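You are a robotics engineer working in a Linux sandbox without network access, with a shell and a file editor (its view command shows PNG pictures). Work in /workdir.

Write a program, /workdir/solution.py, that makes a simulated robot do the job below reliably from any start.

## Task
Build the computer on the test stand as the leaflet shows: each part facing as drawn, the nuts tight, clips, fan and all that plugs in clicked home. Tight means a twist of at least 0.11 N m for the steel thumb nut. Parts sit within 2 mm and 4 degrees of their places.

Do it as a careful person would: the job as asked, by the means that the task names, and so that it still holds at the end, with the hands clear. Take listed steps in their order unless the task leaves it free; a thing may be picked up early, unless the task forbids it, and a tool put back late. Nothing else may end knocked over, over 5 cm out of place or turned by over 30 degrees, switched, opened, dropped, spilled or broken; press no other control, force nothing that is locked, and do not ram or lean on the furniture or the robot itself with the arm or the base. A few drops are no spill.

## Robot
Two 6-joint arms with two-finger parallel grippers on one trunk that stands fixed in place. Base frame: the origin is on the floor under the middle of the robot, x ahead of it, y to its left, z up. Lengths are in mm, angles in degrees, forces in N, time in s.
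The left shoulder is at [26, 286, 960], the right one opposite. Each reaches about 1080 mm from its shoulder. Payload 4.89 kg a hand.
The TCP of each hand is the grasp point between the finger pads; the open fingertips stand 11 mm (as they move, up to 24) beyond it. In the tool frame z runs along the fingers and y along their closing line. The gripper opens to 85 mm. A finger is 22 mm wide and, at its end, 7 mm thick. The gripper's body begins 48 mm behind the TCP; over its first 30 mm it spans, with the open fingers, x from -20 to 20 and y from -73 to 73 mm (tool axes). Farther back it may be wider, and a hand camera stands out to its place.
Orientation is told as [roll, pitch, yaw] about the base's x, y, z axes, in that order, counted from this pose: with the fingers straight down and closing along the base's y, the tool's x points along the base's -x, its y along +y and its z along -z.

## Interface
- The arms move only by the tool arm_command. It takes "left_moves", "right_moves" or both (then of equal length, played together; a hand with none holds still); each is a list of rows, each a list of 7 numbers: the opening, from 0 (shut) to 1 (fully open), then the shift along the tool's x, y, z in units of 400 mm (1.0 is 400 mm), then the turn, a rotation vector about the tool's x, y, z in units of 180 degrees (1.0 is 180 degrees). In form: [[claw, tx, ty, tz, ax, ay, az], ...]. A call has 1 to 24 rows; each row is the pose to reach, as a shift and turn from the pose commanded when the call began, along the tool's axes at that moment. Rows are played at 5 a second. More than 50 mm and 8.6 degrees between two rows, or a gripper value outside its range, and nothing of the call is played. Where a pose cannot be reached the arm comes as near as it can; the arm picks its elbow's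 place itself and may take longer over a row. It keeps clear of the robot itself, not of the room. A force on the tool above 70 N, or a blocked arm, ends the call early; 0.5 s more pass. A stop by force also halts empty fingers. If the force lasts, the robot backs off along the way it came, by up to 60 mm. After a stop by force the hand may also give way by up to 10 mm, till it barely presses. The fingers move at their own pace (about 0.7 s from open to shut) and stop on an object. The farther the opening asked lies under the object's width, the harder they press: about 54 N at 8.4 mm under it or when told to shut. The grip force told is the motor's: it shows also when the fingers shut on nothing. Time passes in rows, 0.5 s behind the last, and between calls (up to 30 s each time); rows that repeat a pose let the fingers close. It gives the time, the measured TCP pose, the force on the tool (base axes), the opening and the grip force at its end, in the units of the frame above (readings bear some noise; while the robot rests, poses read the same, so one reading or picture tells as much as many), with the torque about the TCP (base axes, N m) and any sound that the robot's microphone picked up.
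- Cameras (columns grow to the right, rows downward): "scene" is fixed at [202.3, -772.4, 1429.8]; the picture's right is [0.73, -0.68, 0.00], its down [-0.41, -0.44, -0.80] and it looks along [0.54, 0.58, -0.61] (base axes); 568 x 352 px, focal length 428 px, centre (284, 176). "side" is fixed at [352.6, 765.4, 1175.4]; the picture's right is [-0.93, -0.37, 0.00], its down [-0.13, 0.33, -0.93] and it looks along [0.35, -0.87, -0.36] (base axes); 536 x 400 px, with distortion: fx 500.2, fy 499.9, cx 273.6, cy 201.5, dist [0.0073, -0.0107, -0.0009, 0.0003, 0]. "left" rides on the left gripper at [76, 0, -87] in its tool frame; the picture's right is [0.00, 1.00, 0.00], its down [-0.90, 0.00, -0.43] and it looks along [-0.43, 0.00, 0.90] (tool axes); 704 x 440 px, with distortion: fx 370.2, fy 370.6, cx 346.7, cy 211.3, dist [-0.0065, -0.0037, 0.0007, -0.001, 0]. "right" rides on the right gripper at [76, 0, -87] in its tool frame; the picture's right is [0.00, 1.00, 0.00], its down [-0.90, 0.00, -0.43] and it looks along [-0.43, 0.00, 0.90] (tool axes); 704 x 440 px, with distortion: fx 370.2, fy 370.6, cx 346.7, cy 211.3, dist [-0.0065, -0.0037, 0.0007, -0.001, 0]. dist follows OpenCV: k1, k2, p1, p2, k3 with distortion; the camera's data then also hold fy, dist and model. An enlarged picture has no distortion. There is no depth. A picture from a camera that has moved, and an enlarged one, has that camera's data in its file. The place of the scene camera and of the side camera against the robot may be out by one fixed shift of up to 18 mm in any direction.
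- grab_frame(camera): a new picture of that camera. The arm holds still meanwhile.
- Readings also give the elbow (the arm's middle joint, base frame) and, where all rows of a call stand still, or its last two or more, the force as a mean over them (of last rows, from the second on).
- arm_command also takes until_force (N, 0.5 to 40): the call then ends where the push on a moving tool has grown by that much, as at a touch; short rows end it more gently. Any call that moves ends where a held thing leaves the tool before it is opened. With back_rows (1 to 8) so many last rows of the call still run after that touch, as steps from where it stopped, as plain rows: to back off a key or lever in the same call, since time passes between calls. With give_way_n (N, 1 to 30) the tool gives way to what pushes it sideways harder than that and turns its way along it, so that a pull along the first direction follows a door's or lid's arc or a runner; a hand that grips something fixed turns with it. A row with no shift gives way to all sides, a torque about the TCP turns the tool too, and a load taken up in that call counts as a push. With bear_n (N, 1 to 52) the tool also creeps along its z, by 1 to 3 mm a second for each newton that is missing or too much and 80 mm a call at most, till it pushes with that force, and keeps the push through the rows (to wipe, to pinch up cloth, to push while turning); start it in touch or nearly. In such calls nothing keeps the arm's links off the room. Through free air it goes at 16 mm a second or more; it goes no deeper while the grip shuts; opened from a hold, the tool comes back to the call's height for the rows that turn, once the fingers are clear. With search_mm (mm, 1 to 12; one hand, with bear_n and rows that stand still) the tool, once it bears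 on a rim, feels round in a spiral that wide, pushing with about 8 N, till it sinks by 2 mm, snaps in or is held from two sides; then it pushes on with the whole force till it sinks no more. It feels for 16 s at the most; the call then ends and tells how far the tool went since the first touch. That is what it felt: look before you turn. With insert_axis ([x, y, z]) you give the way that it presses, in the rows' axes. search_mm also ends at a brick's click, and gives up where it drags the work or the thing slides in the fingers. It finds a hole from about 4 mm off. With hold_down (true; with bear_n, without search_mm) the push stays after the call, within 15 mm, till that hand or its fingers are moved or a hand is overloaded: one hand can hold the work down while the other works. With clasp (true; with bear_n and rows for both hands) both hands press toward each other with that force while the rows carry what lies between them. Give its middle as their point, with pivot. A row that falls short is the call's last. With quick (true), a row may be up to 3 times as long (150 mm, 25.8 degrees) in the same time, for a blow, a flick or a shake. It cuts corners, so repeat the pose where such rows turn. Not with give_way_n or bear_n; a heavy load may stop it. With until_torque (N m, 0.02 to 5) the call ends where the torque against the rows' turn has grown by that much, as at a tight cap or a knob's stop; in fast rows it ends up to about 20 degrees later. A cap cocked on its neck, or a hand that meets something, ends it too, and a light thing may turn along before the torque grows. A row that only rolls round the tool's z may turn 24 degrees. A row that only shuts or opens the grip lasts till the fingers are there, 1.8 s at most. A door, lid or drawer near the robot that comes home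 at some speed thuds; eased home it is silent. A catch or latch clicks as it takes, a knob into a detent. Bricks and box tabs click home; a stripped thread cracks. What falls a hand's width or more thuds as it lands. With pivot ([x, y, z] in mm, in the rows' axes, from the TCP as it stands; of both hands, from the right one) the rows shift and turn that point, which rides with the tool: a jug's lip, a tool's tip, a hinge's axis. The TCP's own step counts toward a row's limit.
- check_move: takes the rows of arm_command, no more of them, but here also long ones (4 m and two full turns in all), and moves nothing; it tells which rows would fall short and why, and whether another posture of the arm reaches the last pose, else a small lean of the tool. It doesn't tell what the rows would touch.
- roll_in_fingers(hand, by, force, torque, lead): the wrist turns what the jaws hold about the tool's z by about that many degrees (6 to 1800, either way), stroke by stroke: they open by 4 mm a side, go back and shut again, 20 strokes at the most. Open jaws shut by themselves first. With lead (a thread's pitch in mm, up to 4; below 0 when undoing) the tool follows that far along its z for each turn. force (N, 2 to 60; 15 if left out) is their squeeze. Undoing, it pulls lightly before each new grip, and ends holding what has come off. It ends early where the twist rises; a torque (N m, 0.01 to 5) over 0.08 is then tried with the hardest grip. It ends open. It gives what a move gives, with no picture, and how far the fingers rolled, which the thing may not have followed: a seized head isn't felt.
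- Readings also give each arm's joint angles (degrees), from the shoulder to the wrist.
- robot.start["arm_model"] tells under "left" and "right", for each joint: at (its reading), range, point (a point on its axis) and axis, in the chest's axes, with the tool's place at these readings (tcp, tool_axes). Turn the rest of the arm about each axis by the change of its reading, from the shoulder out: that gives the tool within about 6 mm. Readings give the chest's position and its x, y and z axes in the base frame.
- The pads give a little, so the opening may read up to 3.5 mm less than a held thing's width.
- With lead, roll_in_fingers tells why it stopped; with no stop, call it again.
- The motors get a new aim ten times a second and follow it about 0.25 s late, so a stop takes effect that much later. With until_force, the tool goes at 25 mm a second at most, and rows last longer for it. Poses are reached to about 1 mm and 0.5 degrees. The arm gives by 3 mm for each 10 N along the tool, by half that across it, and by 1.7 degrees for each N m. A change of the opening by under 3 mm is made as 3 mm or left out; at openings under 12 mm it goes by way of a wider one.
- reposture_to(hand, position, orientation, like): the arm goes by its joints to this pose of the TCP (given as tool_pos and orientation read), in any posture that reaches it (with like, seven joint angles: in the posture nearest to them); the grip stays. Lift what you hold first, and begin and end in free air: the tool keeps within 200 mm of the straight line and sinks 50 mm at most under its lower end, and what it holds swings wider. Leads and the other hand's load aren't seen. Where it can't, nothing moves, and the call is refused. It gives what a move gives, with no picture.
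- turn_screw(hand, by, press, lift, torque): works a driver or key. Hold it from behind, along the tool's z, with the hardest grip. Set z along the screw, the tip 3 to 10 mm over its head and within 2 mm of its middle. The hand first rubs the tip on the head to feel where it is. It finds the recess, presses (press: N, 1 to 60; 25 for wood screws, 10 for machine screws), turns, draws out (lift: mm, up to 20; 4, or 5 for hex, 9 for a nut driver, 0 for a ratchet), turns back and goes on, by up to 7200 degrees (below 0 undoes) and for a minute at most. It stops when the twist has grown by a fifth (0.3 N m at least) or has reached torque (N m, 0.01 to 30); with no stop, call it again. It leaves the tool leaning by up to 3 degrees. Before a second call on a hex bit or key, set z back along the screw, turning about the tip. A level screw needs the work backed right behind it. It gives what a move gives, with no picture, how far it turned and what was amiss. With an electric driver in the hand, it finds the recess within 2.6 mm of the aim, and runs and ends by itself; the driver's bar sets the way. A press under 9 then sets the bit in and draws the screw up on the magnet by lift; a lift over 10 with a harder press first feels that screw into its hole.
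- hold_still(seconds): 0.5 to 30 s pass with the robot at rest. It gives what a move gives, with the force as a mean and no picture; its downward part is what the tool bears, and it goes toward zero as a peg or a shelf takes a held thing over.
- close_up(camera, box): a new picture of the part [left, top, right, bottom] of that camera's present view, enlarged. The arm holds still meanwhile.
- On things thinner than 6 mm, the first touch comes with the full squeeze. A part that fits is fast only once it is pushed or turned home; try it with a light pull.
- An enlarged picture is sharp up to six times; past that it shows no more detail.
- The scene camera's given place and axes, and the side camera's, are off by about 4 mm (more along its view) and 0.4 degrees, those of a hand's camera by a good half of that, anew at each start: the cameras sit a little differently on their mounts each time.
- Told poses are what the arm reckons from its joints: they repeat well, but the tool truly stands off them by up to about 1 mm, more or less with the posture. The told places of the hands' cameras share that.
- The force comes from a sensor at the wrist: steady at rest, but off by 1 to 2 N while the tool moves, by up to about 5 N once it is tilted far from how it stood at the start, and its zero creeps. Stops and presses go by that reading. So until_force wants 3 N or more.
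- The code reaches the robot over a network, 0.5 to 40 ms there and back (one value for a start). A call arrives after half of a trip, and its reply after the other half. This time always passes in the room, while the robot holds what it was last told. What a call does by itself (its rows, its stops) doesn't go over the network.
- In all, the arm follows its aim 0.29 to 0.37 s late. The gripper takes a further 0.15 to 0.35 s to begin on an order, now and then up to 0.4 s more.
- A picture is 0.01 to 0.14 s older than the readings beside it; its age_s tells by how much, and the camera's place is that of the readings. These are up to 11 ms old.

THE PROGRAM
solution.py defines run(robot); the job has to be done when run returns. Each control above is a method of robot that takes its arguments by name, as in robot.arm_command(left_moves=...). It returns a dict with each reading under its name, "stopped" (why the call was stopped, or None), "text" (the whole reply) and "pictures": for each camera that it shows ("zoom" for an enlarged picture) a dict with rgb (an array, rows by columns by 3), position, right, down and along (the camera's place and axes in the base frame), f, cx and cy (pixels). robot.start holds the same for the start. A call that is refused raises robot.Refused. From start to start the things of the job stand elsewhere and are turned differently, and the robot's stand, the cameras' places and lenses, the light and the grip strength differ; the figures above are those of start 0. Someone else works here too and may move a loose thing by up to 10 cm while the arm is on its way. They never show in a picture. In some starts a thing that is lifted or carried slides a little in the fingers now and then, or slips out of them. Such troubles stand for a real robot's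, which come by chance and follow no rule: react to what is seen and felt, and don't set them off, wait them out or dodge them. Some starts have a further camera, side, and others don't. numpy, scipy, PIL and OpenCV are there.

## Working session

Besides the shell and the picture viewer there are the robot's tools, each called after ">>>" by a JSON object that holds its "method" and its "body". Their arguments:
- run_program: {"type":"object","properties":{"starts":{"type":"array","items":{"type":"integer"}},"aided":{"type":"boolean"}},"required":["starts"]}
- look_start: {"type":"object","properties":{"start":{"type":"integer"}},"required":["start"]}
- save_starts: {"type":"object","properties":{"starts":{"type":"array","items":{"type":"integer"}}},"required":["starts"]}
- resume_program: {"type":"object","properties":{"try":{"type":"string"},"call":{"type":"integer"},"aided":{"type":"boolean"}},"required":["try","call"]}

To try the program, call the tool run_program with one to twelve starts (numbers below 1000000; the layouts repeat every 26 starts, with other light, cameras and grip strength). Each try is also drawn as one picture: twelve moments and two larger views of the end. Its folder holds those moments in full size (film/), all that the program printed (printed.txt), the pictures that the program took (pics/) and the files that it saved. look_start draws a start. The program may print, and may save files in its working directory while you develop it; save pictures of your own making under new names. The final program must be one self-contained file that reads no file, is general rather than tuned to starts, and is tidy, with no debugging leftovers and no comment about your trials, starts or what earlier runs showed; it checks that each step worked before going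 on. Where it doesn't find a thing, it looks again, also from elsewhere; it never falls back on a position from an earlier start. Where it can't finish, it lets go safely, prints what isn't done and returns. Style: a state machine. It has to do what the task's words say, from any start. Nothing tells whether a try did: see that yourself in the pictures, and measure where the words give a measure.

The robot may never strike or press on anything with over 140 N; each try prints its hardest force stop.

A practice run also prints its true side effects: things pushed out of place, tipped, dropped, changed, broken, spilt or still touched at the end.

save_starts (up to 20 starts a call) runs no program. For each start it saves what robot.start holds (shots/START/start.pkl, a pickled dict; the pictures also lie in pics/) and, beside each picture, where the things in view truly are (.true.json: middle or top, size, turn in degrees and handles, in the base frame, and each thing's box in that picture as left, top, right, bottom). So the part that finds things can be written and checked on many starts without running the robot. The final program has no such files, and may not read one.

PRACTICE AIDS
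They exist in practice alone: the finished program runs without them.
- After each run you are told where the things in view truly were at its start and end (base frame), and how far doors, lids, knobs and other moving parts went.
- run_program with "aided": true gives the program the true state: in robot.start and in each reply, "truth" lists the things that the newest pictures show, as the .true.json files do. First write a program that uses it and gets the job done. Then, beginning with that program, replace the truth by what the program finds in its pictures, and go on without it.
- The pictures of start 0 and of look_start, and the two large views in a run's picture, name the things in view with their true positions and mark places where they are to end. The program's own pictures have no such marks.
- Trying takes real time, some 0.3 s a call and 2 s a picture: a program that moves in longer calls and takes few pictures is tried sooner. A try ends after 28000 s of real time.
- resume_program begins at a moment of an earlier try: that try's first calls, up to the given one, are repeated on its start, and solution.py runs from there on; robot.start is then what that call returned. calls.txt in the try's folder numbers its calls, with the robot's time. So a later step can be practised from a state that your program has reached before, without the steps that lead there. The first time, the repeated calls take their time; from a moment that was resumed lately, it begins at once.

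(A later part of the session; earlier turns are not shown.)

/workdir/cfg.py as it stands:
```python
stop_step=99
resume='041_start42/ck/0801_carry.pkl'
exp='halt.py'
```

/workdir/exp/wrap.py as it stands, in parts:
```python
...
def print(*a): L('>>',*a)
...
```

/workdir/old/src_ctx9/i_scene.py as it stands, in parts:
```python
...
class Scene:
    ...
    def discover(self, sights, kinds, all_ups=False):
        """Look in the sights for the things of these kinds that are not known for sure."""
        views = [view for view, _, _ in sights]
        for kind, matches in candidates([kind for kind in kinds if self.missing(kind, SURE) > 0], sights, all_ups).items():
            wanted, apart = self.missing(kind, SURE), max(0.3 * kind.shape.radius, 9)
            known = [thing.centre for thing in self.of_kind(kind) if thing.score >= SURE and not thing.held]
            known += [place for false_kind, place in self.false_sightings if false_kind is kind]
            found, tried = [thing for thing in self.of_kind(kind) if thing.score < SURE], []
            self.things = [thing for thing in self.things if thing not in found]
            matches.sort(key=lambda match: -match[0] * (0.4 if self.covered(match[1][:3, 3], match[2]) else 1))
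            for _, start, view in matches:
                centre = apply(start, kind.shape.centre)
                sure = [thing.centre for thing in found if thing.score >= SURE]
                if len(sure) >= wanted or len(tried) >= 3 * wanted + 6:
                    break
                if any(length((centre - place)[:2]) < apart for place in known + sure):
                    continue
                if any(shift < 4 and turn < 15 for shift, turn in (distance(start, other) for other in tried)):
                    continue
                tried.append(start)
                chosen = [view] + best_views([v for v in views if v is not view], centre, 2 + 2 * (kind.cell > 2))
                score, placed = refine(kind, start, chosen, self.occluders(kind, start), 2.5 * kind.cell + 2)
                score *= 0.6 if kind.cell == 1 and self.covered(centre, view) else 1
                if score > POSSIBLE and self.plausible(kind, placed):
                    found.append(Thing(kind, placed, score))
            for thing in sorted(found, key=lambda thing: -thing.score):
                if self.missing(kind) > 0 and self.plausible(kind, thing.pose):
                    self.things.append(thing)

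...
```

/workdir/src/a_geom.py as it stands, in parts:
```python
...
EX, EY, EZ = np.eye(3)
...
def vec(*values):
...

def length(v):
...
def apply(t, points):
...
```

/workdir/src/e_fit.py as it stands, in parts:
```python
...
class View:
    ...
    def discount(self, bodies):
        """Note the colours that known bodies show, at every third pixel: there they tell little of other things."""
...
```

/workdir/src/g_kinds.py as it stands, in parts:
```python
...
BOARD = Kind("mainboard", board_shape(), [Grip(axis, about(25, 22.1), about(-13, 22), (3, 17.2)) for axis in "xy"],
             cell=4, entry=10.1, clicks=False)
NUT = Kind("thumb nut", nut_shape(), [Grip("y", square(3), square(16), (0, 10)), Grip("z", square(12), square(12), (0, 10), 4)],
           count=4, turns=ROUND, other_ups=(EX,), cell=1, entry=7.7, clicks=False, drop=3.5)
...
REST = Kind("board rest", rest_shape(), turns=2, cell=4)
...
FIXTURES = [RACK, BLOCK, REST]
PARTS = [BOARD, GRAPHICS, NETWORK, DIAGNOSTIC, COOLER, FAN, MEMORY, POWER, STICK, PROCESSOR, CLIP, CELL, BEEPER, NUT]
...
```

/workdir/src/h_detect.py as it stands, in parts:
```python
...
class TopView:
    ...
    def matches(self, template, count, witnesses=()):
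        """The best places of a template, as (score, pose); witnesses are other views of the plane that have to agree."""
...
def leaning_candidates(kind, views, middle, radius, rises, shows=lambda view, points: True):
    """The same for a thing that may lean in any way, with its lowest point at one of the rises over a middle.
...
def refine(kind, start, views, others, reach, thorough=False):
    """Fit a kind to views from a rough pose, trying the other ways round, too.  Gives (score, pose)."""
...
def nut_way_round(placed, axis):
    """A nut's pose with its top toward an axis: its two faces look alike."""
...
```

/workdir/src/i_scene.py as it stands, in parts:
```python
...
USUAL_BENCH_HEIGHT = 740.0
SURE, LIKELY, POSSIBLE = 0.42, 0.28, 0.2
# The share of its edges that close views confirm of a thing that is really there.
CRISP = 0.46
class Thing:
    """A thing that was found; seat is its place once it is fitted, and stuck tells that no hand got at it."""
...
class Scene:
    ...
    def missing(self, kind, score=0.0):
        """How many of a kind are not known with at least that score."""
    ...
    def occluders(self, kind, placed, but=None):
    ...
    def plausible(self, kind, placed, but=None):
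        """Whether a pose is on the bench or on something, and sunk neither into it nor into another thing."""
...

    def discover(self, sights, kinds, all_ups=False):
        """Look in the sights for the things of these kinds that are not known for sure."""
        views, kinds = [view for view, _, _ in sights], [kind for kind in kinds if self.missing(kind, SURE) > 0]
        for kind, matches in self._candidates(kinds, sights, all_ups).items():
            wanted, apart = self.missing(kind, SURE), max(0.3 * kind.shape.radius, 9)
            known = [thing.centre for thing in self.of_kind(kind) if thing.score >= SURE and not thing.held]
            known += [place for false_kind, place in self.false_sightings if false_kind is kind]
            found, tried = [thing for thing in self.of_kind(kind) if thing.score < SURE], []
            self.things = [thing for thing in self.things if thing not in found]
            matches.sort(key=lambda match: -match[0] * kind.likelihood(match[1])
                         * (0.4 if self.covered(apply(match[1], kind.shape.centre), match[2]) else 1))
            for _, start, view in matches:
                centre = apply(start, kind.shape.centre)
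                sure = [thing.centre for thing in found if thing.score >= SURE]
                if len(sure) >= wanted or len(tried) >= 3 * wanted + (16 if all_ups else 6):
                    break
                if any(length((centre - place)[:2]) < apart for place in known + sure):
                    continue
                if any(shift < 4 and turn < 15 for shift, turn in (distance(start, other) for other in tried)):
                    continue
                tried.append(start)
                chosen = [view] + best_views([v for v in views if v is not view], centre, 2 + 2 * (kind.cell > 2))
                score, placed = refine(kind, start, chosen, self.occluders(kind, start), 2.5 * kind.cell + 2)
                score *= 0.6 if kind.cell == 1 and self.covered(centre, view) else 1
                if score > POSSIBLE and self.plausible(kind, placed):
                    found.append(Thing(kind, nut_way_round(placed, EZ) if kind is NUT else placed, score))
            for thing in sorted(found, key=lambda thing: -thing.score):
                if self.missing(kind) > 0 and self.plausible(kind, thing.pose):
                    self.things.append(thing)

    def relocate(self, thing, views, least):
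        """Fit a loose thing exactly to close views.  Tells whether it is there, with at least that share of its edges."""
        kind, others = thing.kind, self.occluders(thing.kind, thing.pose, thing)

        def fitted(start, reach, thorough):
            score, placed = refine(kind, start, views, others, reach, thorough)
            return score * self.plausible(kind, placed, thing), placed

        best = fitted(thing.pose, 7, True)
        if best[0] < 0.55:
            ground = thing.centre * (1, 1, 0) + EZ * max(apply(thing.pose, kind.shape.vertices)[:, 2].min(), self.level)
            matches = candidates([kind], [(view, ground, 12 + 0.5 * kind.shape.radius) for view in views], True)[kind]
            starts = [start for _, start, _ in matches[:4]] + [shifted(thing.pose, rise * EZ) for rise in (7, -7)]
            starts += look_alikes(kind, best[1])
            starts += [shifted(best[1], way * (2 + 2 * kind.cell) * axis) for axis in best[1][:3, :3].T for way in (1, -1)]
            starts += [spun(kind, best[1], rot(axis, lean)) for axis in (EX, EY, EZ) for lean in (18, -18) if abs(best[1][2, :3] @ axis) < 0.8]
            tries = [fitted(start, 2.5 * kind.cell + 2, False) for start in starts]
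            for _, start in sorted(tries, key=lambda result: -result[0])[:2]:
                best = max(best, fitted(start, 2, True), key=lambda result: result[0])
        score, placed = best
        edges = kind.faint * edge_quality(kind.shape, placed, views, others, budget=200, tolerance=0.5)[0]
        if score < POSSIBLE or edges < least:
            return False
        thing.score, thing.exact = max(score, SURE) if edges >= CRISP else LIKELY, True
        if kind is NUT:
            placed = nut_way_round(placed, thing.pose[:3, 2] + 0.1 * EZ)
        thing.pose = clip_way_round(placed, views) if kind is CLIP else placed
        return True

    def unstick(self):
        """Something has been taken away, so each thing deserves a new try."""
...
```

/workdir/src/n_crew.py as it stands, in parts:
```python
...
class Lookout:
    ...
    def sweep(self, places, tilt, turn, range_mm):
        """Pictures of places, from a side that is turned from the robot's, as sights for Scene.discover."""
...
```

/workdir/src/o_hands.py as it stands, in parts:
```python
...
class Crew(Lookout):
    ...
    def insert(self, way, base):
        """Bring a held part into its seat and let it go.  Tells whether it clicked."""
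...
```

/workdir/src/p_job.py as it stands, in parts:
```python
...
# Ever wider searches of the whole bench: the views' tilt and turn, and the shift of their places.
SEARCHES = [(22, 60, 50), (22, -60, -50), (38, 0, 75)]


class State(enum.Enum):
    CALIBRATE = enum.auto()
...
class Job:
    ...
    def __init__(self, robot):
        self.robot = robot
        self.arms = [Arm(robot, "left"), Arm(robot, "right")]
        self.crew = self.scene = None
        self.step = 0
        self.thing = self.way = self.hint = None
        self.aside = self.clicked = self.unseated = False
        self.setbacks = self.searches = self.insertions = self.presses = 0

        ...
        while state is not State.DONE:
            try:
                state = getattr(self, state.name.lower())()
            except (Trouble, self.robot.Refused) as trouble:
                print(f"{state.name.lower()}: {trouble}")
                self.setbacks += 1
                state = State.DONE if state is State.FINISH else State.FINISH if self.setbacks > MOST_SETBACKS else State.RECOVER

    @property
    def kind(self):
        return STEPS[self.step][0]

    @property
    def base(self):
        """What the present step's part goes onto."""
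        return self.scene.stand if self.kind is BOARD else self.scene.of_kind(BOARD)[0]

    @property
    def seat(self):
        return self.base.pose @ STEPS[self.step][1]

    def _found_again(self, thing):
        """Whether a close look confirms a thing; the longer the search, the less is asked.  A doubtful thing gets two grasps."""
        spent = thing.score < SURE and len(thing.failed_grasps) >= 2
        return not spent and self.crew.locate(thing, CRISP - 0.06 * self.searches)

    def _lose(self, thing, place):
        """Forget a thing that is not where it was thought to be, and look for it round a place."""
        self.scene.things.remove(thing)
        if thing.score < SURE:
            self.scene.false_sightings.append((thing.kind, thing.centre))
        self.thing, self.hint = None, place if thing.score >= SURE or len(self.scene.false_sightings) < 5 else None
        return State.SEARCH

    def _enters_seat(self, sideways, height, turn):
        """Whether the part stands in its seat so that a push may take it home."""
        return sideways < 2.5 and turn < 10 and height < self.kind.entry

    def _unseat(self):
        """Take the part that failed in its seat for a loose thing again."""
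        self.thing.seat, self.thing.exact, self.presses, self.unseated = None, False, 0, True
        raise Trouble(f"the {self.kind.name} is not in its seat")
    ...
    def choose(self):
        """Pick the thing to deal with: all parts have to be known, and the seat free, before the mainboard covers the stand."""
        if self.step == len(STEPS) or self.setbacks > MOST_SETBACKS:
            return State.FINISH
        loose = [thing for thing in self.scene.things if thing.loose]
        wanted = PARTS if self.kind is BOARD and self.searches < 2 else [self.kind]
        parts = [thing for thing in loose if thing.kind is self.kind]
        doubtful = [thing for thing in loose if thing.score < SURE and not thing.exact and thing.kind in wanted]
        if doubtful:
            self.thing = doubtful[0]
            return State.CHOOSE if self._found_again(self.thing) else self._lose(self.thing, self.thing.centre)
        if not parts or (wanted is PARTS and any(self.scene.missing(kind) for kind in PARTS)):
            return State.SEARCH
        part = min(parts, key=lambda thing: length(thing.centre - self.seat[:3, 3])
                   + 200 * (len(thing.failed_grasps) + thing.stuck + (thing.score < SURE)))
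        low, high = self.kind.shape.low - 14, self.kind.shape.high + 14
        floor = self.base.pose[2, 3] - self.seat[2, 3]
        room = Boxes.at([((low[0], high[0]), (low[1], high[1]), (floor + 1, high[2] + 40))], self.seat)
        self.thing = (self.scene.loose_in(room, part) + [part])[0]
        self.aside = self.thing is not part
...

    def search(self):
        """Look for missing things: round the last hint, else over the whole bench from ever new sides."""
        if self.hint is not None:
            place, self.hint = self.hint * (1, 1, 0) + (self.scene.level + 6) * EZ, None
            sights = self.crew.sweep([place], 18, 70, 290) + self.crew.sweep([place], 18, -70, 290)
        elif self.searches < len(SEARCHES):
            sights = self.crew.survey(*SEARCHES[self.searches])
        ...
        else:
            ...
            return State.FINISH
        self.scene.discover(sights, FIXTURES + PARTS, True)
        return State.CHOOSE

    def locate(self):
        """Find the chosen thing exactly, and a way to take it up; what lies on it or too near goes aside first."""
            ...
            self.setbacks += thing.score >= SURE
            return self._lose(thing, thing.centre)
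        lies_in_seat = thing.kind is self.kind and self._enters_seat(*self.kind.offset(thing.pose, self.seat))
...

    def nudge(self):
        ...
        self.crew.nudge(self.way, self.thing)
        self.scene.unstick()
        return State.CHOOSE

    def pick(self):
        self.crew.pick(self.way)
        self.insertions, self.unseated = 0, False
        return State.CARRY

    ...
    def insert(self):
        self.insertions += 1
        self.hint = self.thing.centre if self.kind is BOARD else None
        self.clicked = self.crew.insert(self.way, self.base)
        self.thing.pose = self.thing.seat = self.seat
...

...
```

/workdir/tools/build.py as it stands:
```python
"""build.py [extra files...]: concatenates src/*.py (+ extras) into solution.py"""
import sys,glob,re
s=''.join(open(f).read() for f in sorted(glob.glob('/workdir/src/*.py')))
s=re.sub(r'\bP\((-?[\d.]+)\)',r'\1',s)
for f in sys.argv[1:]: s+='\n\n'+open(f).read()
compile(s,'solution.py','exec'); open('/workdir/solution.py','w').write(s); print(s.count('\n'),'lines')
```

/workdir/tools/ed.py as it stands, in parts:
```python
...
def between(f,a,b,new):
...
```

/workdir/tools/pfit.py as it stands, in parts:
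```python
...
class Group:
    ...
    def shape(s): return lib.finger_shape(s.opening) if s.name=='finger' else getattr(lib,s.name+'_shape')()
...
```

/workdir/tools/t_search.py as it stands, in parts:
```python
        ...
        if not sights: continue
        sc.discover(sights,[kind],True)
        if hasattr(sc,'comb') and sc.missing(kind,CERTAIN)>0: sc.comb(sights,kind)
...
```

```bash
cd /workdir; export OMP_NUM_THREADS=1; cp -r src old/src_ctx17a; cat > /tmp/e.py <<'EOF'
import sys; sys.path.insert(0,'tools'); from ed import *
sub('i_scene.py','''    def relocate(self, thing, views, least):''','''    def comb(self, sights, kind):
        """Look hard, in two sights of one place, for a thing that may lean on others or lie on top of them."""
        views, (_, middle, radius) = [view for view, _, _ in sights], sights[0]
        for view in views:
            view.discount([thing.body for thing in self.things if thing.kind.grips and not thing.held])
        ground, apart = middle * (1, 1, 0) + self.level * EZ, max(0.3 * kind.shape.radius, 9)
        best, tried = None, [place for false_kind, place in self.false_sightings if false_kind is kind] * 6
        tries = len(tried) + 40
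        for _, start, _ in leaning_candidates(kind, views, ground, radius, range(0, 72, 4 * kind.cell + 2), self.shows):
            centre = apply(start, kind.shape.centre)
            if sum(length(centre - place) < apart for place in tried) < 6:
                tried.append(centre)
                score, placed = refine(kind, start, views, self.occluders(kind, start), 2.5 * kind.cell + 2)
                if score > (best.score if best else POSSIBLE) and self.plausible(kind, placed):
                    best = Thing(kind, nut_way_round(placed, EZ) if kind is NUT else placed, score)
            if len(tried) == tries or (best and best.score > CERTAIN):
                break
        self.things += [best] if best else []

    def relocate(self, thing, views, least):''')
sub('i_scene.py','SURE, LIKELY, POSSIBLE = 0.42, 0.28, 0.2','CERTAIN, SURE, LIKELY, POSSIBLE = 0.75, 0.42, 0.28, 0.2')
EOF
python /tmp/e.py; sed -i "s/        sc.discover(sights,\[kind\],True)/        if len(sights)==2: sc.comb(sights,kind)\n        sc.discover(sights,[kind],True)/; /hasattr(sc,'comb')/d" tools/t_search.py; sed -n 1,12p tools/ck.py | cut -c1-200; echo "stop_step=99" > cfg.py; python tools/build.py exp/wrap.py; (timeout 3000 python tools/t_search.py 0/2 > /tmp/s0.txt 2>&1 &); timeout 570 python tools/t_search.py 1/2 > /tmp/s1.txt 2>&1; cat /tmp/s0.txt /tmp/s1.txt | wc -l
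```

```text
"""loads the current sources + wrap; ck(run,call) gives the job at the last checkpoint <= call with a replaying robot"""
import glob,re,sys,os,pickle
W='/workdir/'
for f in sorted(glob.glob(W+'src/*.py'))+[W+'exp/wrap.py']: exec(compile(open(f).read(),f,'exec'))
sys.path.insert(0,W+'tools')
from mont import mont
print=builtins.print
def rundir(run): return W+'runs/'+run if '_' in str(run) else sorted(glob.glob(W+f'runs/*_start{run}'))[-1]
class Replay:
    class Refused(Exception): pass
    def __init__(s,d,n):
        s.R=[]
3420 lines
108
```

```bash
cd /workdir; sort /tmp/s0.txt /tmp/s1.txt > /tmp/new.txt; grep -c " ok" /tmp/new.txt; grep -c " ok" /tmp/base.txt; python - <<'EOF'
b={l.split()[0]:l.strip() for l in open('/tmp/base.txt')}
n={l.split()[0]:l.strip() for l in open('/tmp/new.txt')}
for k in n:
    if ' ok' not in n[k] or ' ok' not in b.get(k,''): print(n[k][:120],'| was',b.get(k,'').split('final')[0][len(k):])
import re
print(sorted(int(re.search(r' (\d+)s final',l).group(1)) for l in n.values()))
EOF
```

```text
94
86
12_0261 cooler flip 6mm 2deg 0.55 11s final 0.63 [ -31. -186.   18.] tilt 0 off 4 | was  cooler ok 1mm 2deg 0.63 0s 
12_0352 memory m BAD 12mm 180deg 0.85 11s final 0.79 [65. 25. 47.] tilt 36 off 11 | was  memory m none   2s 
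12_0791 beeper ok 2mm 13deg 0.69 5s final 0.74 [-151. -242.    7.] tilt 1 off 144 | was  beeper BAD 15mm 75deg 0.31 1s 
12_0818 beeper ?  0.45 6s final 0.28 [  70. -189.   16.] tilt 14 off 113 | was  beeper ?  0.29 1s 
12_0921 beeper BAD 227mm 173deg 0.31 5s final 0.48 [  75. -178.   17.] tilt 6 off 9 | was  beeper BAD 13mm 14deg 0.34 1s 
12_1199 coin cel ok 1mm 1deg 0.39 7s final 0.65 [136. -61.  16.] tilt 88 off 41 | was  coin cel flip 3mm 51deg 0.21 1s 
16_0534 cooler ok 3mm 10deg 0.49 12s final 0.81 [ -50. -108.   34.] tilt 37 off 46 | was  cooler BAD 14mm 28deg 0.37 1s 
16_0693 cooler c BAD 263mm 45deg 0.83 1s final 0.92 [ -16. -187.   13.] tilt 4 off 240 | was  cooler c BAD 264mm 76deg 0.42 0s 
19_0380 memory m BAD 13mm 179deg 0.73 19s final 0.65 [61. 25. 44.] tilt 45 off 14 | was  memory m none   1s 
19_0575 memory m ok? 2mm truth 0.83 6s final 0.42 [80. 15. 21.] tilt 18 off 12 | was  memory m BAD 61mm truth 0.86 0s 
19_0800 graphics ok 1mm 0deg 0.48 13s final 0.61 [ 186. -154.   19.] tilt 35 off 25 | was  graphics BAD 14mm 34deg 0.28 1s 
19_1009 coin cel ok 1mm 3deg 0.70 9s final 0.85 [ 281. -191.    3.] tilt 3 off 130 | was  coin cel flip 4mm 43deg 0.35 1s 
1_0685 cooler c BAD 219mm 90deg 0.75 1s final 0.94 [ -32. -162.    7.] tilt 0 off 201 | was  cooler c BAD 217mm 97deg 0.49 0s 
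1_0771 fan ok 1mm 0deg 0.57 6s final 0.57 [241. -77.  35.] tilt 36 off 118 | was  fan BAD 8mm 2deg 0.59 0s 
24_0199 thumb nu flip 2mm 170deg 0.53 8s final 0.56 [ -82. -169.    8.] tilt 1 off 93 | was  thumb nu ok 0mm 3deg 0.53 0s 
24_0515 storage  flip 1mm 20deg 0.63 10s final 0.82 [ 186. -196.    5.] tilt 1 off 6 | was  storage  ok 3mm 5deg 0.54 0s 
24_0607 cooler c flip 1mm 178deg 0.83 1s final 0.79 [-229. -189.   19.] tilt 0 off 12 | was  cooler c flip 1mm 178deg 0.82 0s 
24_0702 fan ok? 1mm truth 0.40 11s final 0.28 [-25.  81.  41.] tilt 13 off 40 | was  fan BAD 70mm truth 0.32 2s 
24_0857 fan ok? 1mm truth 0.42 8s final None | was  fan BAD 66mm truth 0.30 2s 
3_0562 network  ok 1mm 1deg 0.52 8s final 0.68 [-100. -102.   15.] tilt 41 off 69 | was  network  BAD 9mm 38deg 0.37 2s 
3_0760 beeper ok 1mm 1deg 0.87 4s final 0.83 [ 237. -159.    5.] tilt 2 off 28 | was  beeper BAD 7mm 2deg 0.54 0s 
5_1034 coin cel flip 4mm 16deg 0.60 6s final 0.6 [-104.  -53.   22.] tilt 4 off 21 | was  coin cel ok 4mm 10deg 0.57 0s 
6_0519 processo flip 1mm 90deg 1.02 2s final 1.31 [ -67. -172.    4.] tilt 1 off 75 | was  processo flip 1mm 90deg 1.02 0s 
7_0291 memory m flip 6mm 23deg 0.67 10s final 0.76 [58. 16. 35.] tilt 27 off 9 | was  memory m flip 5mm 18deg 0.67 0s 
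7_0654 power mo ok 1mm 1deg 0.50 8s final 0.57 [266.  27.  26.] tilt 21 off 68 | was  power mo flip 3mm 15deg 0.32 1s 
7_0886 diagnost ok 3mm 9deg 0.45 8s final 0.55 [-165. -119.    6.] tilt 1 off 57 | was  diagnost BAD 13mm 180deg 0.42 1s 
7_0978 beeper flip 4mm 19deg 0.44 4s final 0.73 [-106. -116.    9.] tilt 2 off 20 | was  beeper ok 2mm 2deg 0.42 0s 
[1, 1, 1, 1, 1, 2, 2, 3, 4, 4, 4, 4, 4, 4, 4, 5, 5, 5, 5, 5, 5, 5, 5, 5, 5, 5, 5, 5, 5, 6, 6, 6, 6, 6, 6, 6, 6, 6, 6, 6, 7, 7, 7, 7, 7, 7, 7, 7, 7, 8, 8, 8, 8, 8, 8, 8, 8, 8, 8, 8, 8, 8, 8, 8, 8, 8, 8, 9, 9, 9, 9, 9, 9, 9, 9, 9, 9, 9, 9, 9, 9, 9, 10, 10, 10, 10, 10, 10, 10, 10, 11, 11, 11, 11, 11, 12, 12, 12, 13, 13, 14, 15, 18, 19, 19, 19, 20, 24]
```

```bash
cd /workdir; export OMP_NUM_THREADS=1; cat > /tmp/e.py <<'EOF'
import sys; sys.path.insert(0,'tools'); from ed import *
between('i_scene.py','    def comb(self, sights, kind):','    def relocate(self','')
sub('i_scene.py','''    def discover(self, sights, kinds, all_ups=False):
        """Look in the sights for the things of these kinds that are not known for sure."""
''','''    def _comb(self, kind, sights):
        """The best find, if any, of a thing that may lean on others or lie on top of them, in sights of one place."""
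        views, (_, middle, radius) = [view for view, _, _ in sights], sights[0]
        for view in views:
            view.discount([thing.body for thing in self.things if thing.kind.grips and not thing.held])
        ground, apart = middle * (1, 1, 0) + self.level * EZ, max(0.3 * kind.shape.radius, 9)
        false, tried, best = [place for false_kind, place in self.false_sightings if false_kind is kind], [], (POSSIBLE, None)
        for _, start, _ in leaning_candidates(kind, views, ground, radius, range(0, 72, 4 * kind.cell + 2), self.shows):
            centre = apply(start, kind.shape.centre)
            if sum(length(centre - place) < apart for place in tried + 6 * false) < 6:
                tried.append(centre)
                score, placed = refine(kind, start, views, self.occluders(kind, start), 2.5 * kind.cell + 2)
                if score > best[0] and self.plausible(kind, placed):
                    best = score, placed
            if len(tried) == 40 or best[0] > CERTAIN:
                break
        return [] if best[1] is None else [Thing(kind, best[1], best[0])]

    def discover(self, sights, kinds, all_ups=False, lost=None):
        """Look in the sights for the things of these kinds that are not known for sure, and hardest for a lost kind."""
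''')
sub('i_scene.py','''            matches.sort(key=lambda match: -match[0] * kind.likelihood''','''            if kind is lost and kind.grips and sights:
                found += self._comb(kind, sights)
            matches.sort(key=lambda match: -match[0] * kind.likelihood''')
sub('i_scene.py','''                    found.append(Thing(kind, nut_way_round(placed, EZ) if kind is NUT else placed, score))
''','''                    found.append(Thing(kind, placed, score))
''')
sub('i_scene.py','''                if self.missing(kind) > 0 and self.plausible(kind, thing.pose):
''','''                if self.missing(kind) > 0 and self.plausible(kind, thing.pose):
                    thing.pose = nut_way_round(thing.pose, EZ) if kind is NUT else thing.pose
''')
sub('p_job.py','''SEARCHES = [(22, 60, 50), (22, -60, -50), (38, 0, 75)]
''','''SEARCHES = [(22, 60, 50), (22, -60, -50), (38, 0, 75)]
# Pairs of views of the place where a thing was lost: their tilt, their turn to either side, and their range.
LOOKS = [(18, 70, 290), (36, 30, 230), (30, 125, 230)]
''')
sub('p_job.py','''        self.thing = self.way = self.hint = None
''','''        self.thing = self.way = None
        self.hints = []
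''')
between('p_job.py','    def _found_again(self, thing):','    def _enters_seat','''    @property
    def hint(self):
        """The next look that is due for a missing thing, as (kind, place, look)."""
        return next((hint for hint in self.hints if self.scene.missing(hint[0])), None)

    def _hint_at(self, kind, place, looks):
        self.hints[:0] = [(kind, (*place[:2], self.scene.level + 6), look) for look in LOOKS[:looks]]

    def _found_again(self, thing):
        """Whether a close look confirms a thing; the longer the search, the less is asked.  Failed grasps raise doubts."""
        doubts = len(thing.failed_grasps) - 2
        spent = doubts >= 0 and thing.score < SURE + 0.03 * doubts
        return not spent and self.crew.locate(thing, CRISP - 0.06 * self.searches)

    def _lose(self, thing, place=None):
        """Forget a thing that fell at a place, or that is not where it seemed to be, and look for it round there."""
        false_sightings = self.scene.false_sightings
        if place is None:
            place = thing.centre
            false_sightings.append((thing.kind, place))
        self.scene.things.remove(thing)
        self._hint_at(thing.kind, place, len(LOOKS) if thing.score >= SURE else len(false_sightings) < 5)
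        self.thing = None
        return State.CHOOSE

''')
sub('p_job.py','''self._lose(self.thing, self.thing.centre)
        if not parts or (wanted''','''self._lose(self.thing)
        if self.hint or not parts or (wanted''')
between('p_job.py','        if self.hint is not None:','        elif self.searches < len','''        lost = None
        if self.hint:
            lost, place, (tilt, turn, range_mm) = self.hints.pop(self.hints.index(self.hint))
            sights = [sight for side in (turn, -turn) for sight in self.crew.sweep([vec(*place)], tilt, side, range_mm)]
''')
sub('p_job.py','self.scene.discover(sights, FIXTURES + PARTS, True)','self.scene.discover(sights, FIXTURES + PARTS, True, lost)')
sub('p_job.py','return self._lose(thing, thing.centre)','return self._lose(thing)')
sub('p_job.py','''        self.insertions, self.unseated = 0, False
''','''        self.insertions, self.unseated, self.hints = 0, False, []
''')
sub('p_job.py','''        self.hint = self.thing.centre if self.kind is BOARD else None
''','''        if self.kind is BOARD:
            self._hint_at(REST, self.thing.centre, 1)
''')
sub('p_job.py','''            self.scene.unstick()
            return State.CHOOSE if self.hint is None else State.SEARCH
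''','''            self.scene.unstick()
            self.scene.false_sightings.clear()
            return State.CHOOSE
''')
EOF
python /tmp/e.py; grep -n "hint" src/*.py exp/drops.py; grep -n "REST" src/g_kinds.py; grep -h "discovered" runs/041_start*/log.txt | cut -c1-100 | head -0; grep -h "discovered" runs/041_start4[2-5]/log.txt | grep -o "('board rest[^)]*)\|('rest[^)]*)" | head; python - <<'EOF'
import re
s=open('/workdir/tools/t_search.py').read()
s=s.replace("        if len(sights)==2: sc.comb(sights,kind)\n        sc.discover(sights,[kind],True)","        sc.discover(sights,[kind],True,kind if len(sights)==2 else None)")
open('/workdir/tools/t_search.py','w').write(s)
EOF
python tools/t_search.py 0/1 12_0352 24_0702 24_0199
```

```text
src/p_job.py:45:        self.hints = []
src/p_job.py:72:    def hint(self):
src/p_job.py:74:        return next((hint for hint in self.hints if self.scene.missing(hint[0])), None)
src/p_job.py:76:    def _hint_at(self, kind, place, looks):
src/p_job.py:77:        self.hints[:0] = [(kind, (*place[:2], self.scene.level + 6), look) for look in LOOKS[:looks]]
src/p_job.py:92:        self._hint_at(thing.kind, place, len(LOOKS) if thing.score >= SURE else len(false_sightings) < 5)
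src/p_job.py:134:        if self.hint or not parts or (wanted is PARTS and any(self.scene.missing(kind) for kind in PARTS)):
src/p_job.py:146:        """Look for missing things: round the last hint, else over the whole bench from ever new sides."""
src/p_job.py:148:        if self.hint:
src/p_job.py:149:            lost, place, (tilt, turn, range_mm) = self.hints.pop(self.hints.index(self.hint))
src/p_job.py:193:        self.insertions, self.unseated, self.hints = 0, False, []
src/p_job.py:222:            self._hint_at(REST, self.thing.centre, 1)
exp/drops.py:31:        job.step+=1; job.thing=job.hint=None; job.setbacks=job.searches=job.presses=0
226:REST = Kind("board rest", rest_shape(), turns=2, cell=4)
230:FIXTURES = [RACK, BLOCK, REST]
('board rest', 0.83, [-299, 14, 9])
12_0352 memory m BAD 12mm 180deg 0.85 9s final 0.79 [65. 25. 47.] tilt 36 off 11
24_0199 thumb nu flip 2mm 170deg 0.53 7s final 0.56 [ -82. -169.    8.] tilt 1 off 93
24_0702 fan ok? 1mm truth 0.40 10s final 0.28 [-25.  81.  41.] tilt 13 off 40
```

```bash
cd /workdir; cat src/g_kinds.py | sed -n 1,239p
```

```text
# ----------------------------------------------------------------------------
# Kinds of things: how they lie, how they can be held, and where they go.
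# ----------------------------------------------------------------------------

ROUND = 12
BITES = np.array([2.2, 3.2, 4.5, 5.8, 7.2, 8.6, 10.5, 13.0, 16.0, 20.0, 25.0])
SIDE_STEPS = np.array([-34.0, -26, -19, -13, -8, -5, -2.5, 0, 2.5, 5, 8, 13, 19, 26, 34])


class Grasps:
    """Tool poses in a part's frame, each with the width held, a cost and the number of its group of likes.

    Exact grasps lay the pads flat on two faces, so that the part keeps its pose as they shut.
    """

    def __init__(self, tools, widths, costs, groups, exact=True):
        self.tools, self.widths, self.costs, self.groups, self.exact = tools, widths, costs, groups, exact

    @staticmethod
    def single(tool, width):
        return Grasps(tool[None], vec(width), vec(0), np.zeros(1, int))

    @staticmethod
    def either_way(rows, exact=True):
        """From rows of (tool, width, cost, what makes it like others), with the hand either way round."""
        groups = {}
        rows = [(tool @ spin, width, cost, groups.setdefault((like, flip), len(groups)))
                for tool, width, cost, like in rows for flip, spin in enumerate(pose(rotation=yaws(2)))]
        return Grasps(*map(np.array, zip(*rows)), exact) if rows else None


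def rough_grasps(shape, placed):
    """Pinches across a thing as it lies, with level pads that may stand askew to its sides; or None."""
    points, middle = apply(placed, shape.wire), apply(placed, shape.centre)
    low, high = points[:, 2].min(), points[:, 2].max()
    sides = [heading(axis) for axis in placed[:3, :3].T if abs(axis[2]) < 0.8]
    shifts = [shift for shift in (0, 5, -5, 11, -11, 18, -18, 28, -28, 40, -40) if abs(shift) < 0.8 * shape.radius]
    rows = []
    for side, skew, lean in itertools.product(sides, (0, 8, -8, 16, -16, 24, -24), range(-50, 51, 10)):
        axes = rot(EZ, side + skew + 90) @ rot(EY, lean) @ FINGERS_DOWN
        for shift, height in itertools.product(shifts, {low + 1.2, max(low + 1.2, high - 7), max(low + 1.2, high - 14)}):
            tips = middle * (1, 1, 0) + shift * direction(side + skew + 90) + EZ * (height + 11 * abs(axes[2, 0]))
            local = (points - tips) @ axes
            maybe, surely = (local[(np.abs(local[:, 0]) < half) & (local[:, 2] < depth)] for half, depth in ((12, 0.5), (9, -2)))
            if len(surely) < 8:
                continue
            ends = surely[:, 1].min(), surely[:, 1].max()
            contacts = np.array([surely[np.abs(surely[:, 1] - end) < 0.8].mean(0) for end in ends])
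            width, doubt = np.ptp(maybe[:, 1]), np.ptp(maybe[:, 1]) - np.ptp(ends)
            slant = length((contacts[1] - contacts[0]) * (1, 0, 1)) / max(np.ptp(ends), 1)
            lever = length((tips + axes @ contacts.mean(0) - middle)[:2])
            if 8 < width < 78 and doubt < 5 and slant < 0.45:
                tool = pose(tips + axes @ (0, maybe[:, 1].min() + width / 2, -fingertip_reach(width)), axes)
                cost = 8 + abs(skew) / 6 + doubt + 6 * slant + lever / 8 + 8 / -contacts[:, 2].max()
                rows.append((inverse(placed) @ tool, 2.0 * math.ceil(width / 2), cost, (side, skew, lean)))
    return Grasps.either_way(rows, exact=False)


def nudges(shape, placed):
    """Shut fingertips behind a thing that lies over the origin, ready to push it along x."""
    points = apply(placed, shape.wire)
    rear, height = points[np.abs(points[:, 1]) < 17, 0].min(), points[:, 2].max()
    rows = []
    for tilt, azimuth, roll in itertools.product((0, 12, 24, 34, 44), range(0, 360, 30), range(0, 180, 30)):
        axes = rot(direction(azimuth), tilt) @ rot(EZ, roll) @ FINGERS_DOWN
        (x_ahead, y_ahead, z_ahead), (x_aside, _, _), (x_up, y_up, z_up) = axes
        overhang = height * max(z_ahead / z_up, 0)
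        tips = vec(rear - 2.5 - 11 * abs(x_ahead) - 12 * abs(y_ahead) - overhang, 6 * x_aside * np.clip(3 * x_up, -1, 1),
                   0.5 + 11 * abs(x_up) + 9 * abs(y_up))
        if tilt or not azimuth:
            cost = 8 * (1 - abs(y_ahead)) + 12 * abs(x_up) + overhang / 2
            rows.append((pose(tips - axes[:, 2] * fingertip_reach(0), axes), 0.0, cost, len(rows)))
    return Grasps.either_way(rows, exact=False)


class Grip:
    """Two opposite faces of a part: a box, and the axis along which the fingers close on it.

    spare is a span along z that the fingers leave free for the other hand.
    """

    def __init__(self, axis, xs, ys, zs, cost=0.0, spare=None):
        self.index, self.spans, self.cost = "xyz".index(axis), np.array([xs, ys, zs], float), cost
        self.spare = [(square(40), square(40), spare)] if spare else []
        self.width = float(np.ptp(self.spans[self.index]))

    def _face_points(self):
        marks = [np.linspace(low, high, 1 if k == self.index else max(2, int((high - low) / 1.5) + 1))
                 for k, (low, high) in enumerate(self.spans)]
        points = np.array(list(itertools.product(*marks)))
        points[:, self.index] = self.spans[self.index].mean()
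        return points

    def placements(self, shape, heavy):
        """Ways to lay the pads on the faces, as rows of Grasps without the group's number."""
        closing, middle, points = np.eye(3)[self.index], self.spans.mean(1), self._face_points()
        for angle in range(0, 360, 10):
            axes = frame_zy(rot(closing, angle) @ np.roll(closing, 1), closing)
            across, _, along = ((points - middle) @ axes).T
            for side in SIDE_STEPS:
                under = np.abs(across - side) < 9.5
                if not under.any():
                    continue
                tips = along[under].min() + BITES
                touch = under & (along < tips[:, None] - 0.3)
                share = touch / touch.sum(1, keepdims=True)
                contacts = share @ points
                spread = np.sqrt(np.maximum(share @ length(points) ** 2 - length(contacts) ** 2, 0.1))
                lever = length((contacts - shape.centre) * (1 - closing))
                costs = (self.cost + 12 / BITES + 10 / spread + ((share @ across - side) / 5) ** 2
                         + lever / (8 if heavy else 25) + 0.1 * np.maximum(tips - along[under].max() - 7, 0))
                for k in np.flatnonzero((costs < 14) & (tips < along[under].max() + 12)):
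                    place = middle + axes @ (side, 0, tips[k] - fingertip_reach(self.width))
                    yield pose(place, axes), costs[k], (angle, round(side / 9))

    def room(self, shape, tools):
        """Whether the hand at each tool pose touches the part nowhere but on the two faces."""
        spans = finger_spans(self.width + 5, self.width + 0.7) + body_spans(self.width + 0.7)[:3]
        return Boxes.at(spans, tools).gaps(Boxes.at(list(shape.hull) + self.spare, np.eye(4)), 0.1) > 0


class Kind:
    """What is known of a kind of thing.

    turns is its symmetry about z; ups are the sides that usually lie up, and other_ups those that may after a fall;
    cell is the grain, in mm, at which it is searched; faint makes up for edges that hardly show;
    entry is how deep it goes into its seat, and drop how far short of that the fingers may let it go.
    """

    def __init__(self, name, shape, grips=(), count=1, turns=1, ups=(EZ,), other_ups=(), cell=2, faint=1.0,
                 entry=6.0, clicks=True, drop=0.0):
        self.name, self.shape, self.grips, self.count, self.turns = name, shape, grips, count, turns
        self.ups, self.other_ups, self.cell, self.faint = ups, other_ups, cell, faint
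        self.entry, self.clicks, self.drop = entry, clicks, drop
        self.symmetries = pose(rotation=yaws(turns))

    def grasps(self):
        rows = []
        for number, grip in enumerate(self.grips):
            found = list(grip.placements(self.shape, heavy=self.shape.radius > 100))
            fitting = itertools.compress(found, grip.room(self.shape, np.array([tool for tool, _, _ in found])))
            rows += [(tool, grip.width, cost, (number, like)) for tool, cost, like in fitting]
        return Grasps.either_way(rows)

    def side_up(self, placed):
        """The direction, in its own frame, that is up once the thing has settled from a pose."""
        if self.turns == ROUND and abs(placed[2, 2]) < 0.7:
            return unit(placed[2, :3] * (1, 1, 0))
        sides = [like @ side for like in yaws(self.turns) for side in self.ups + self.other_ups + (-EZ,) * (self.turns == ROUND)]
        return max(sides, key=lambda side: placed[2, :3] @ side)

    def likelihood(self, placed):
        """Less than 1 for a side up that is rare."""
        if self is NUT:
            return 1.0 if abs(placed[2, 2]) > 0.6 else 0.6
        return 1.0 if self.turns == ROUND or max(placed[2, :3] @ up for up in self.ups) > 0.64 else 0.8

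    def offset(self, placed, seat):
        """How a pose stands off a seat: (sideways, height, turn)."""
        shift = placed[:3, 3] - seat[:3, 3]
        turns = angle_between(placed[:3, 2], seat[:3, 2]) if self.turns == ROUND else distance(placed @ self.symmetries, seat)[1]
        return length(shift[:2]), shift[2], np.min(turns)

    def equals(self, placed):
        """All poses that mean the same; a round thing is first rolled so that its y axis is level."""
        if self.turns == ROUND and abs(placed[2, 2]) < 0.97:
            placed = pose(placed[:3, 3], frame_zy(placed[:3, 2], np.cross(EZ, placed[:3, 2])))
        return placed @ self.symmetries


def card_kind(name, shape, plug, thickness_grips):
    ends, top = (shape.low[0], shape.high[0]), shape.high[2] - 0.2
    grips = thickness_grips + [Grip("z", square(plug), square(2), (0, top), 1.5)]
    if ends[1] - ends[0] < 78:
        grips.append(Grip("x", ends, square(2), (6.1, top), 0.5))
    return Kind(name, shape, grips, ups=(EY, EZ), other_ups=(-EY,))


BOARD = Kind("mainboard", board_shape(), [Grip(axis, about(25, 22.1), about(-13, 22), (3, 17.2)) for axis in "xy"],
             cell=4, entry=10.1, clicks=False)
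NUT = Kind("thumb nut", nut_shape(), [Grip("y", square(3), square(16), (0, 10)), Grip("z", square(12), square(12), (0, 10), 4)],
           count=4, turns=ROUND, other_ups=(EX,), cell=1, entry=7.7, clicks=False, drop=3.5)
PROCESSOR = Kind("processor", processor_shape(), [Grip("x", square(37.5), square(33), (0, 2.4)),
                                                  Grip("y", square(33), square(37.5), (0, 2.4)),
                                                  Grip("x", square(33.1), square(33), (1.7, 4.6), 3),
                                                  Grip("y", square(33), square(33.1), (1.7, 4.6), 3)],
                 other_ups=(-EZ,), faint=1.7, entry=3.5, clicks=False, drop=1.5)
STICK = Kind("storage stick", stick_shape(), [Grip("y", square(80), square(22.1), (0, 9.7)),
                                              Grip("x", square(80), square(22.1), (0, 6.9), 4)],
             other_ups=(-EZ, EY, -EY), entry=3.6)
COOLER = Kind("cooler", cooler_shape(), [Grip("y", square(58), square(58.1), (3, 32)),
                                         Grip("x", square(58.1), square(58), (6.7, 32), 0.5)],
              turns=2, other_ups=(-EZ, EY), entry=16.0, clicks=False)
CLIP = Kind("cooler clip", clip_shape(), [Grip("y", square(1), square(13), (0, 33)), Grip("z", square(8), square(8), (0, 34), 3)],
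            count=2, turns=ROUND, ups=(EX,), other_ups=(EZ, -EZ), entry=12.9)
FAN = Kind("fan", fan_shape(), [Grip("y", square(50), square(50.1), (0, 15))], turns=4, other_ups=(-EZ, EX), entry=4.1)
MEMORY = Kind("memory module", memory_shape(), [Grip("x", square(6.35), square(133), (5.9, 31)),
                                                Grip("z", square(2), square(133), (0, 31), 3)],
              count=2, other_ups=(EX, -EX), faint=1.5, entry=15.5)
POWER = Kind("power module", power_shape(), [Grip("y", (-4, 2), square(52.2), (6.1, 38)),
                                             Grip("x", (-3.1, 4.95), square(44), (15, 35)),
                                             Grip("z", (-3.1, -1.1), square(50), (0, 38), 2)],
             ups=(EX,), other_ups=(-EX, EZ))
NETWORK = card_kind("network card", network_shape(), 26, [Grip("y", (-33, 35), square(2), (33.6, 43.5)),
                                                          Grip("y", (-14, 35), (-2.6, 1), (10, 43.5), 1.5)])
GRAPHICS = card_kind("graphics card", graphics_shape(), 80, [Grip("y", (-55, 56), (-5.1, 1), (10, 53.2)),
                                                             Grip("y", (-13, 29), (-12, 1), (10, 51.6))])
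DIAGNOSTIC = card_kind("diagnostic card", diagnostic_shape(), 40, [Grip("y", (-33, -1), square(2), (10, 39.5)),
                                                                   Grip("y", (0, 26), (-5, 1), (17.7, 35.4))])
BEEPER = Kind("beeper", beeper_shape(), [Grip("y", square(1), square(12.5), (6.1, 17.4)),
                                         Grip("y", square(1), square(12.5), (6.1, 8.7), -4, spare=(10.5, 18)),
                                         Grip("y", square(1), square(12.5), (12.7, 17.4), -3, spare=(0, 12.7)),
                                         Grip("z", square(4), square(4), (0, 17.4), 3)],
              turns=ROUND, ups=(EX,), other_ups=(EZ, -EZ), cell=1)
CELL = Kind("coin cell", cell_shape(), [Grip("y", square(14), square(4.4), about(19.7, 14)),
                                        Grip("x", square(14.1), square(6.1), (5.7, 10.3)),
                                        Grip("x", square(20.8), square(4), about(19.7, 2.5))],
            turns=2, other_ups=(EY, unit(vec(1, 0, 0.25))), cell=1, faint=1.2)

STAND = Kind("test stand", stand_shape(), cell=4)
RACK = Kind("rack", rack_shape(), cell=4)
BLOCK = Kind("block", block_shape(), cell=4)
REST = Kind("board rest", rest_shape(), turns=2, cell=4)
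PEDESTAL = Kind("pedestal", pedestal_shape(), turns=4)
LEAFLET = Kind("leaflet", leaflet_shape())

FIXTURES = [RACK, BLOCK, REST]
PARTS = [BOARD, GRAPHICS, NETWORK, DIAGNOSTIC, COOLER, FAN, MEMORY, POWER, STICK, PROCESSOR, CLIP, CELL, BEEPER, NUT]
LEAFLET_BY_STAND = pose((-5, 122, 0), rot(EX, 59.6))

# The leaflet's steps, each with its seat: the mainboard's in the stand's frame, all others in the board's.
STEPS = [(kind, pose((*place, height))) for kind, places, height in (
    (BOARD, [(0, 0)], 18 + BOARD_THICKNESS), (NUT, BOARD_HOLES, 0.0), (PROCESSOR, [PROCESSOR_AT], 3.9), (STICK, [STICK_AT], 1.8),
    (COOLER, [PROCESSOR_AT], 8.95), (CLIP, STUDS_AT, 15.05), (FAN, [PROCESSOR_AT], 41.0), (MEMORY, MEMORY_AT, 0.6),
    (POWER, [POWER_AT], 0.6), (NETWORK, [NETWORK_AT], 0.6), (GRAPHICS, [GRAPHICS_AT], 0.6), (DIAGNOSTIC, [DIAGNOSTIC_AT], 0.6),
    (BEEPER, [BEEPER_AT], 0.6), (CELL, [CELL_AT], 0.8)) for place in places]
```

```bash
cd /workdir; export OMP_NUM_THREADS=1; cat > /tmp/e.py <<'EOF'
import sys; sys.path.insert(0,'tools'); from ed import *
between('i_scene.py','        false, tried, best = ','            if len(tried) == 40','''        false, tried, best = [place for false_kind, place in self.false_sightings if false_kind is kind], [], (POSSIBLE, None)
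        for _, start, _ in leaning_candidates(kind, views, ground, radius, range(0, 72, 4 * kind.cell + 2), self.shows):
            centre = apply(start, kind.shape.centre)
            if sum(length(centre - place) < apart for place in tried) < 6:
                tried.append(centre)
                score, placed = refine(kind, start, views, self.occluders(kind, start), 2.5 * kind.cell + 2)
                refuted = any(length(apply(placed, kind.shape.centre) - place) < 6 for place in false)
                if score > best[0] and not refuted and self.plausible(kind, placed):
                    best = score, placed
''')
between('p_job.py','    def _lose(self, thing, place=None):','    def _enters_seat','''    def _lose(self, thing, fall=None):
        """Forget a thing that is not where it seemed to be, or that fell at some place, and look for it round there."""
        self.scene.things.remove(thing)
        if fall is None:
            self.scene.false_sightings.append((thing.kind, thing.centre))
            self._hint_at(thing.kind, thing.centre, len(LOOKS) if thing.score >= SURE else int(len(self.scene.false_sightings) < 5))
        else:
            self._hint_at(thing.kind, fall, len(LOOKS))
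        self.thing = None
        return State.CHOOSE

''')
EOF
python /tmp/e.py; sed -i 's/job.thing=job.hint=None/job.thing=None; job.hints=[]/' exp/drops.py; cat exp/drops.py; python tools/build.py exp/wrap.py; python tools/t_search.py 0/1 12_0352 24_0702; python -m pyflakes solution.py 2>/dev/null | head; cat cfg.py
```

```text
import random
rnd=random.Random(int(abs(robot_seed)*10) if 'robot_seed' in globals() else os.getcwd())
D.plan=None; D.left={}; D.step0=0; D.cur=-1; D.stop_call=1850
def _times(kind):
    if len(STEPS)<=9: return {BOARD:rnd.random()<.5,NUT:1,PROCESSOR:2,STICK:1,COOLER:1,CLIP:1+(rnd.random()<.5),FAN:1}[kind]
    return {BOARD:0,NUT:0,COOLER:0,BEEPER:2,CELL:2}.get(kind,1)
def _after_pick(r,x,c,way): pass
def _before_pick(c,way):
    job=D.job; D.plan=None
    if job.aside: return
    D.left.setdefault(job.step,int(_times(job.kind)))
    if D.left[job.step]>0: D.plan=('lift',rnd.uniform(.4,.9)) if rnd.random()<.15 else ('travel',min(rnd.uniform(0,1.15),.97))
hook(Crew,'pick',None,_before_pick)
_follow=Arm.follow
def _dropping(arm,poses,openings=None):
    caller=sys._getframe(1).f_code.co_name
    if arm.grasp and D.plan and caller==('draw_back' if D.plan[0]=='lift' else 'arrive') and len(poses)>4:
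        k=max(1,int(D.plan[1]*len(poses))-1); rows=list(poses[:k+3]); rows+=[rows[-1]]*(k+6-len(rows)); D.plan=None; D.left[D.job.step]-=1
        arm.play(rows,[0]*k+[min(85,arm.grasp.width+22)]*6); L('FORCED DROP',arm.grasp.thing.kind.name,'row',k,'of',len(poses),'at',loc(arm.held_pose))
        arm.play([arm.aim]*4,0); raise Trouble('forced drop')
    return _follow(arm,poses,openings)
Arm.follow=_dropping
_finish=Job.finish
def _skip(job):
    if 0<job.step<len(STEPS):
        L('STEP FAILED',job.step,job.kind.name); builtins.print('FAILED',job.step,job.kind.name,D.n)
        D.cur=-1
        try:
            if job.crew.holder: job.crew.lay_off(job.crew.holder)
        except Trouble: pass
        job.step+=1; job.thing=None; job.hints=[]; job.setbacks=job.searches=job.presses=0
        return State.CHOOSE
    return _finish(job)
Job.finish=_skip
_choose=Job.choose
def _budget(job):
    if D.cur!=job.step: D.cur,D.step0=job.step,D.n
    if D.n-D.step0>400 and job.step: L('BUDGET'); return State.FINISH
    return _choose(job)
Job.choose=_budget
3441 lines
12_0352 memory m BAD 12mm 180deg 0.85 9s final 0.79 [65. 25. 47.] tilt 36 off 11
24_0702 fan ok? 1mm truth 0.40 10s final 0.28 [-25.  81.  41.] tilt 13 off 40
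stop_step=99
```

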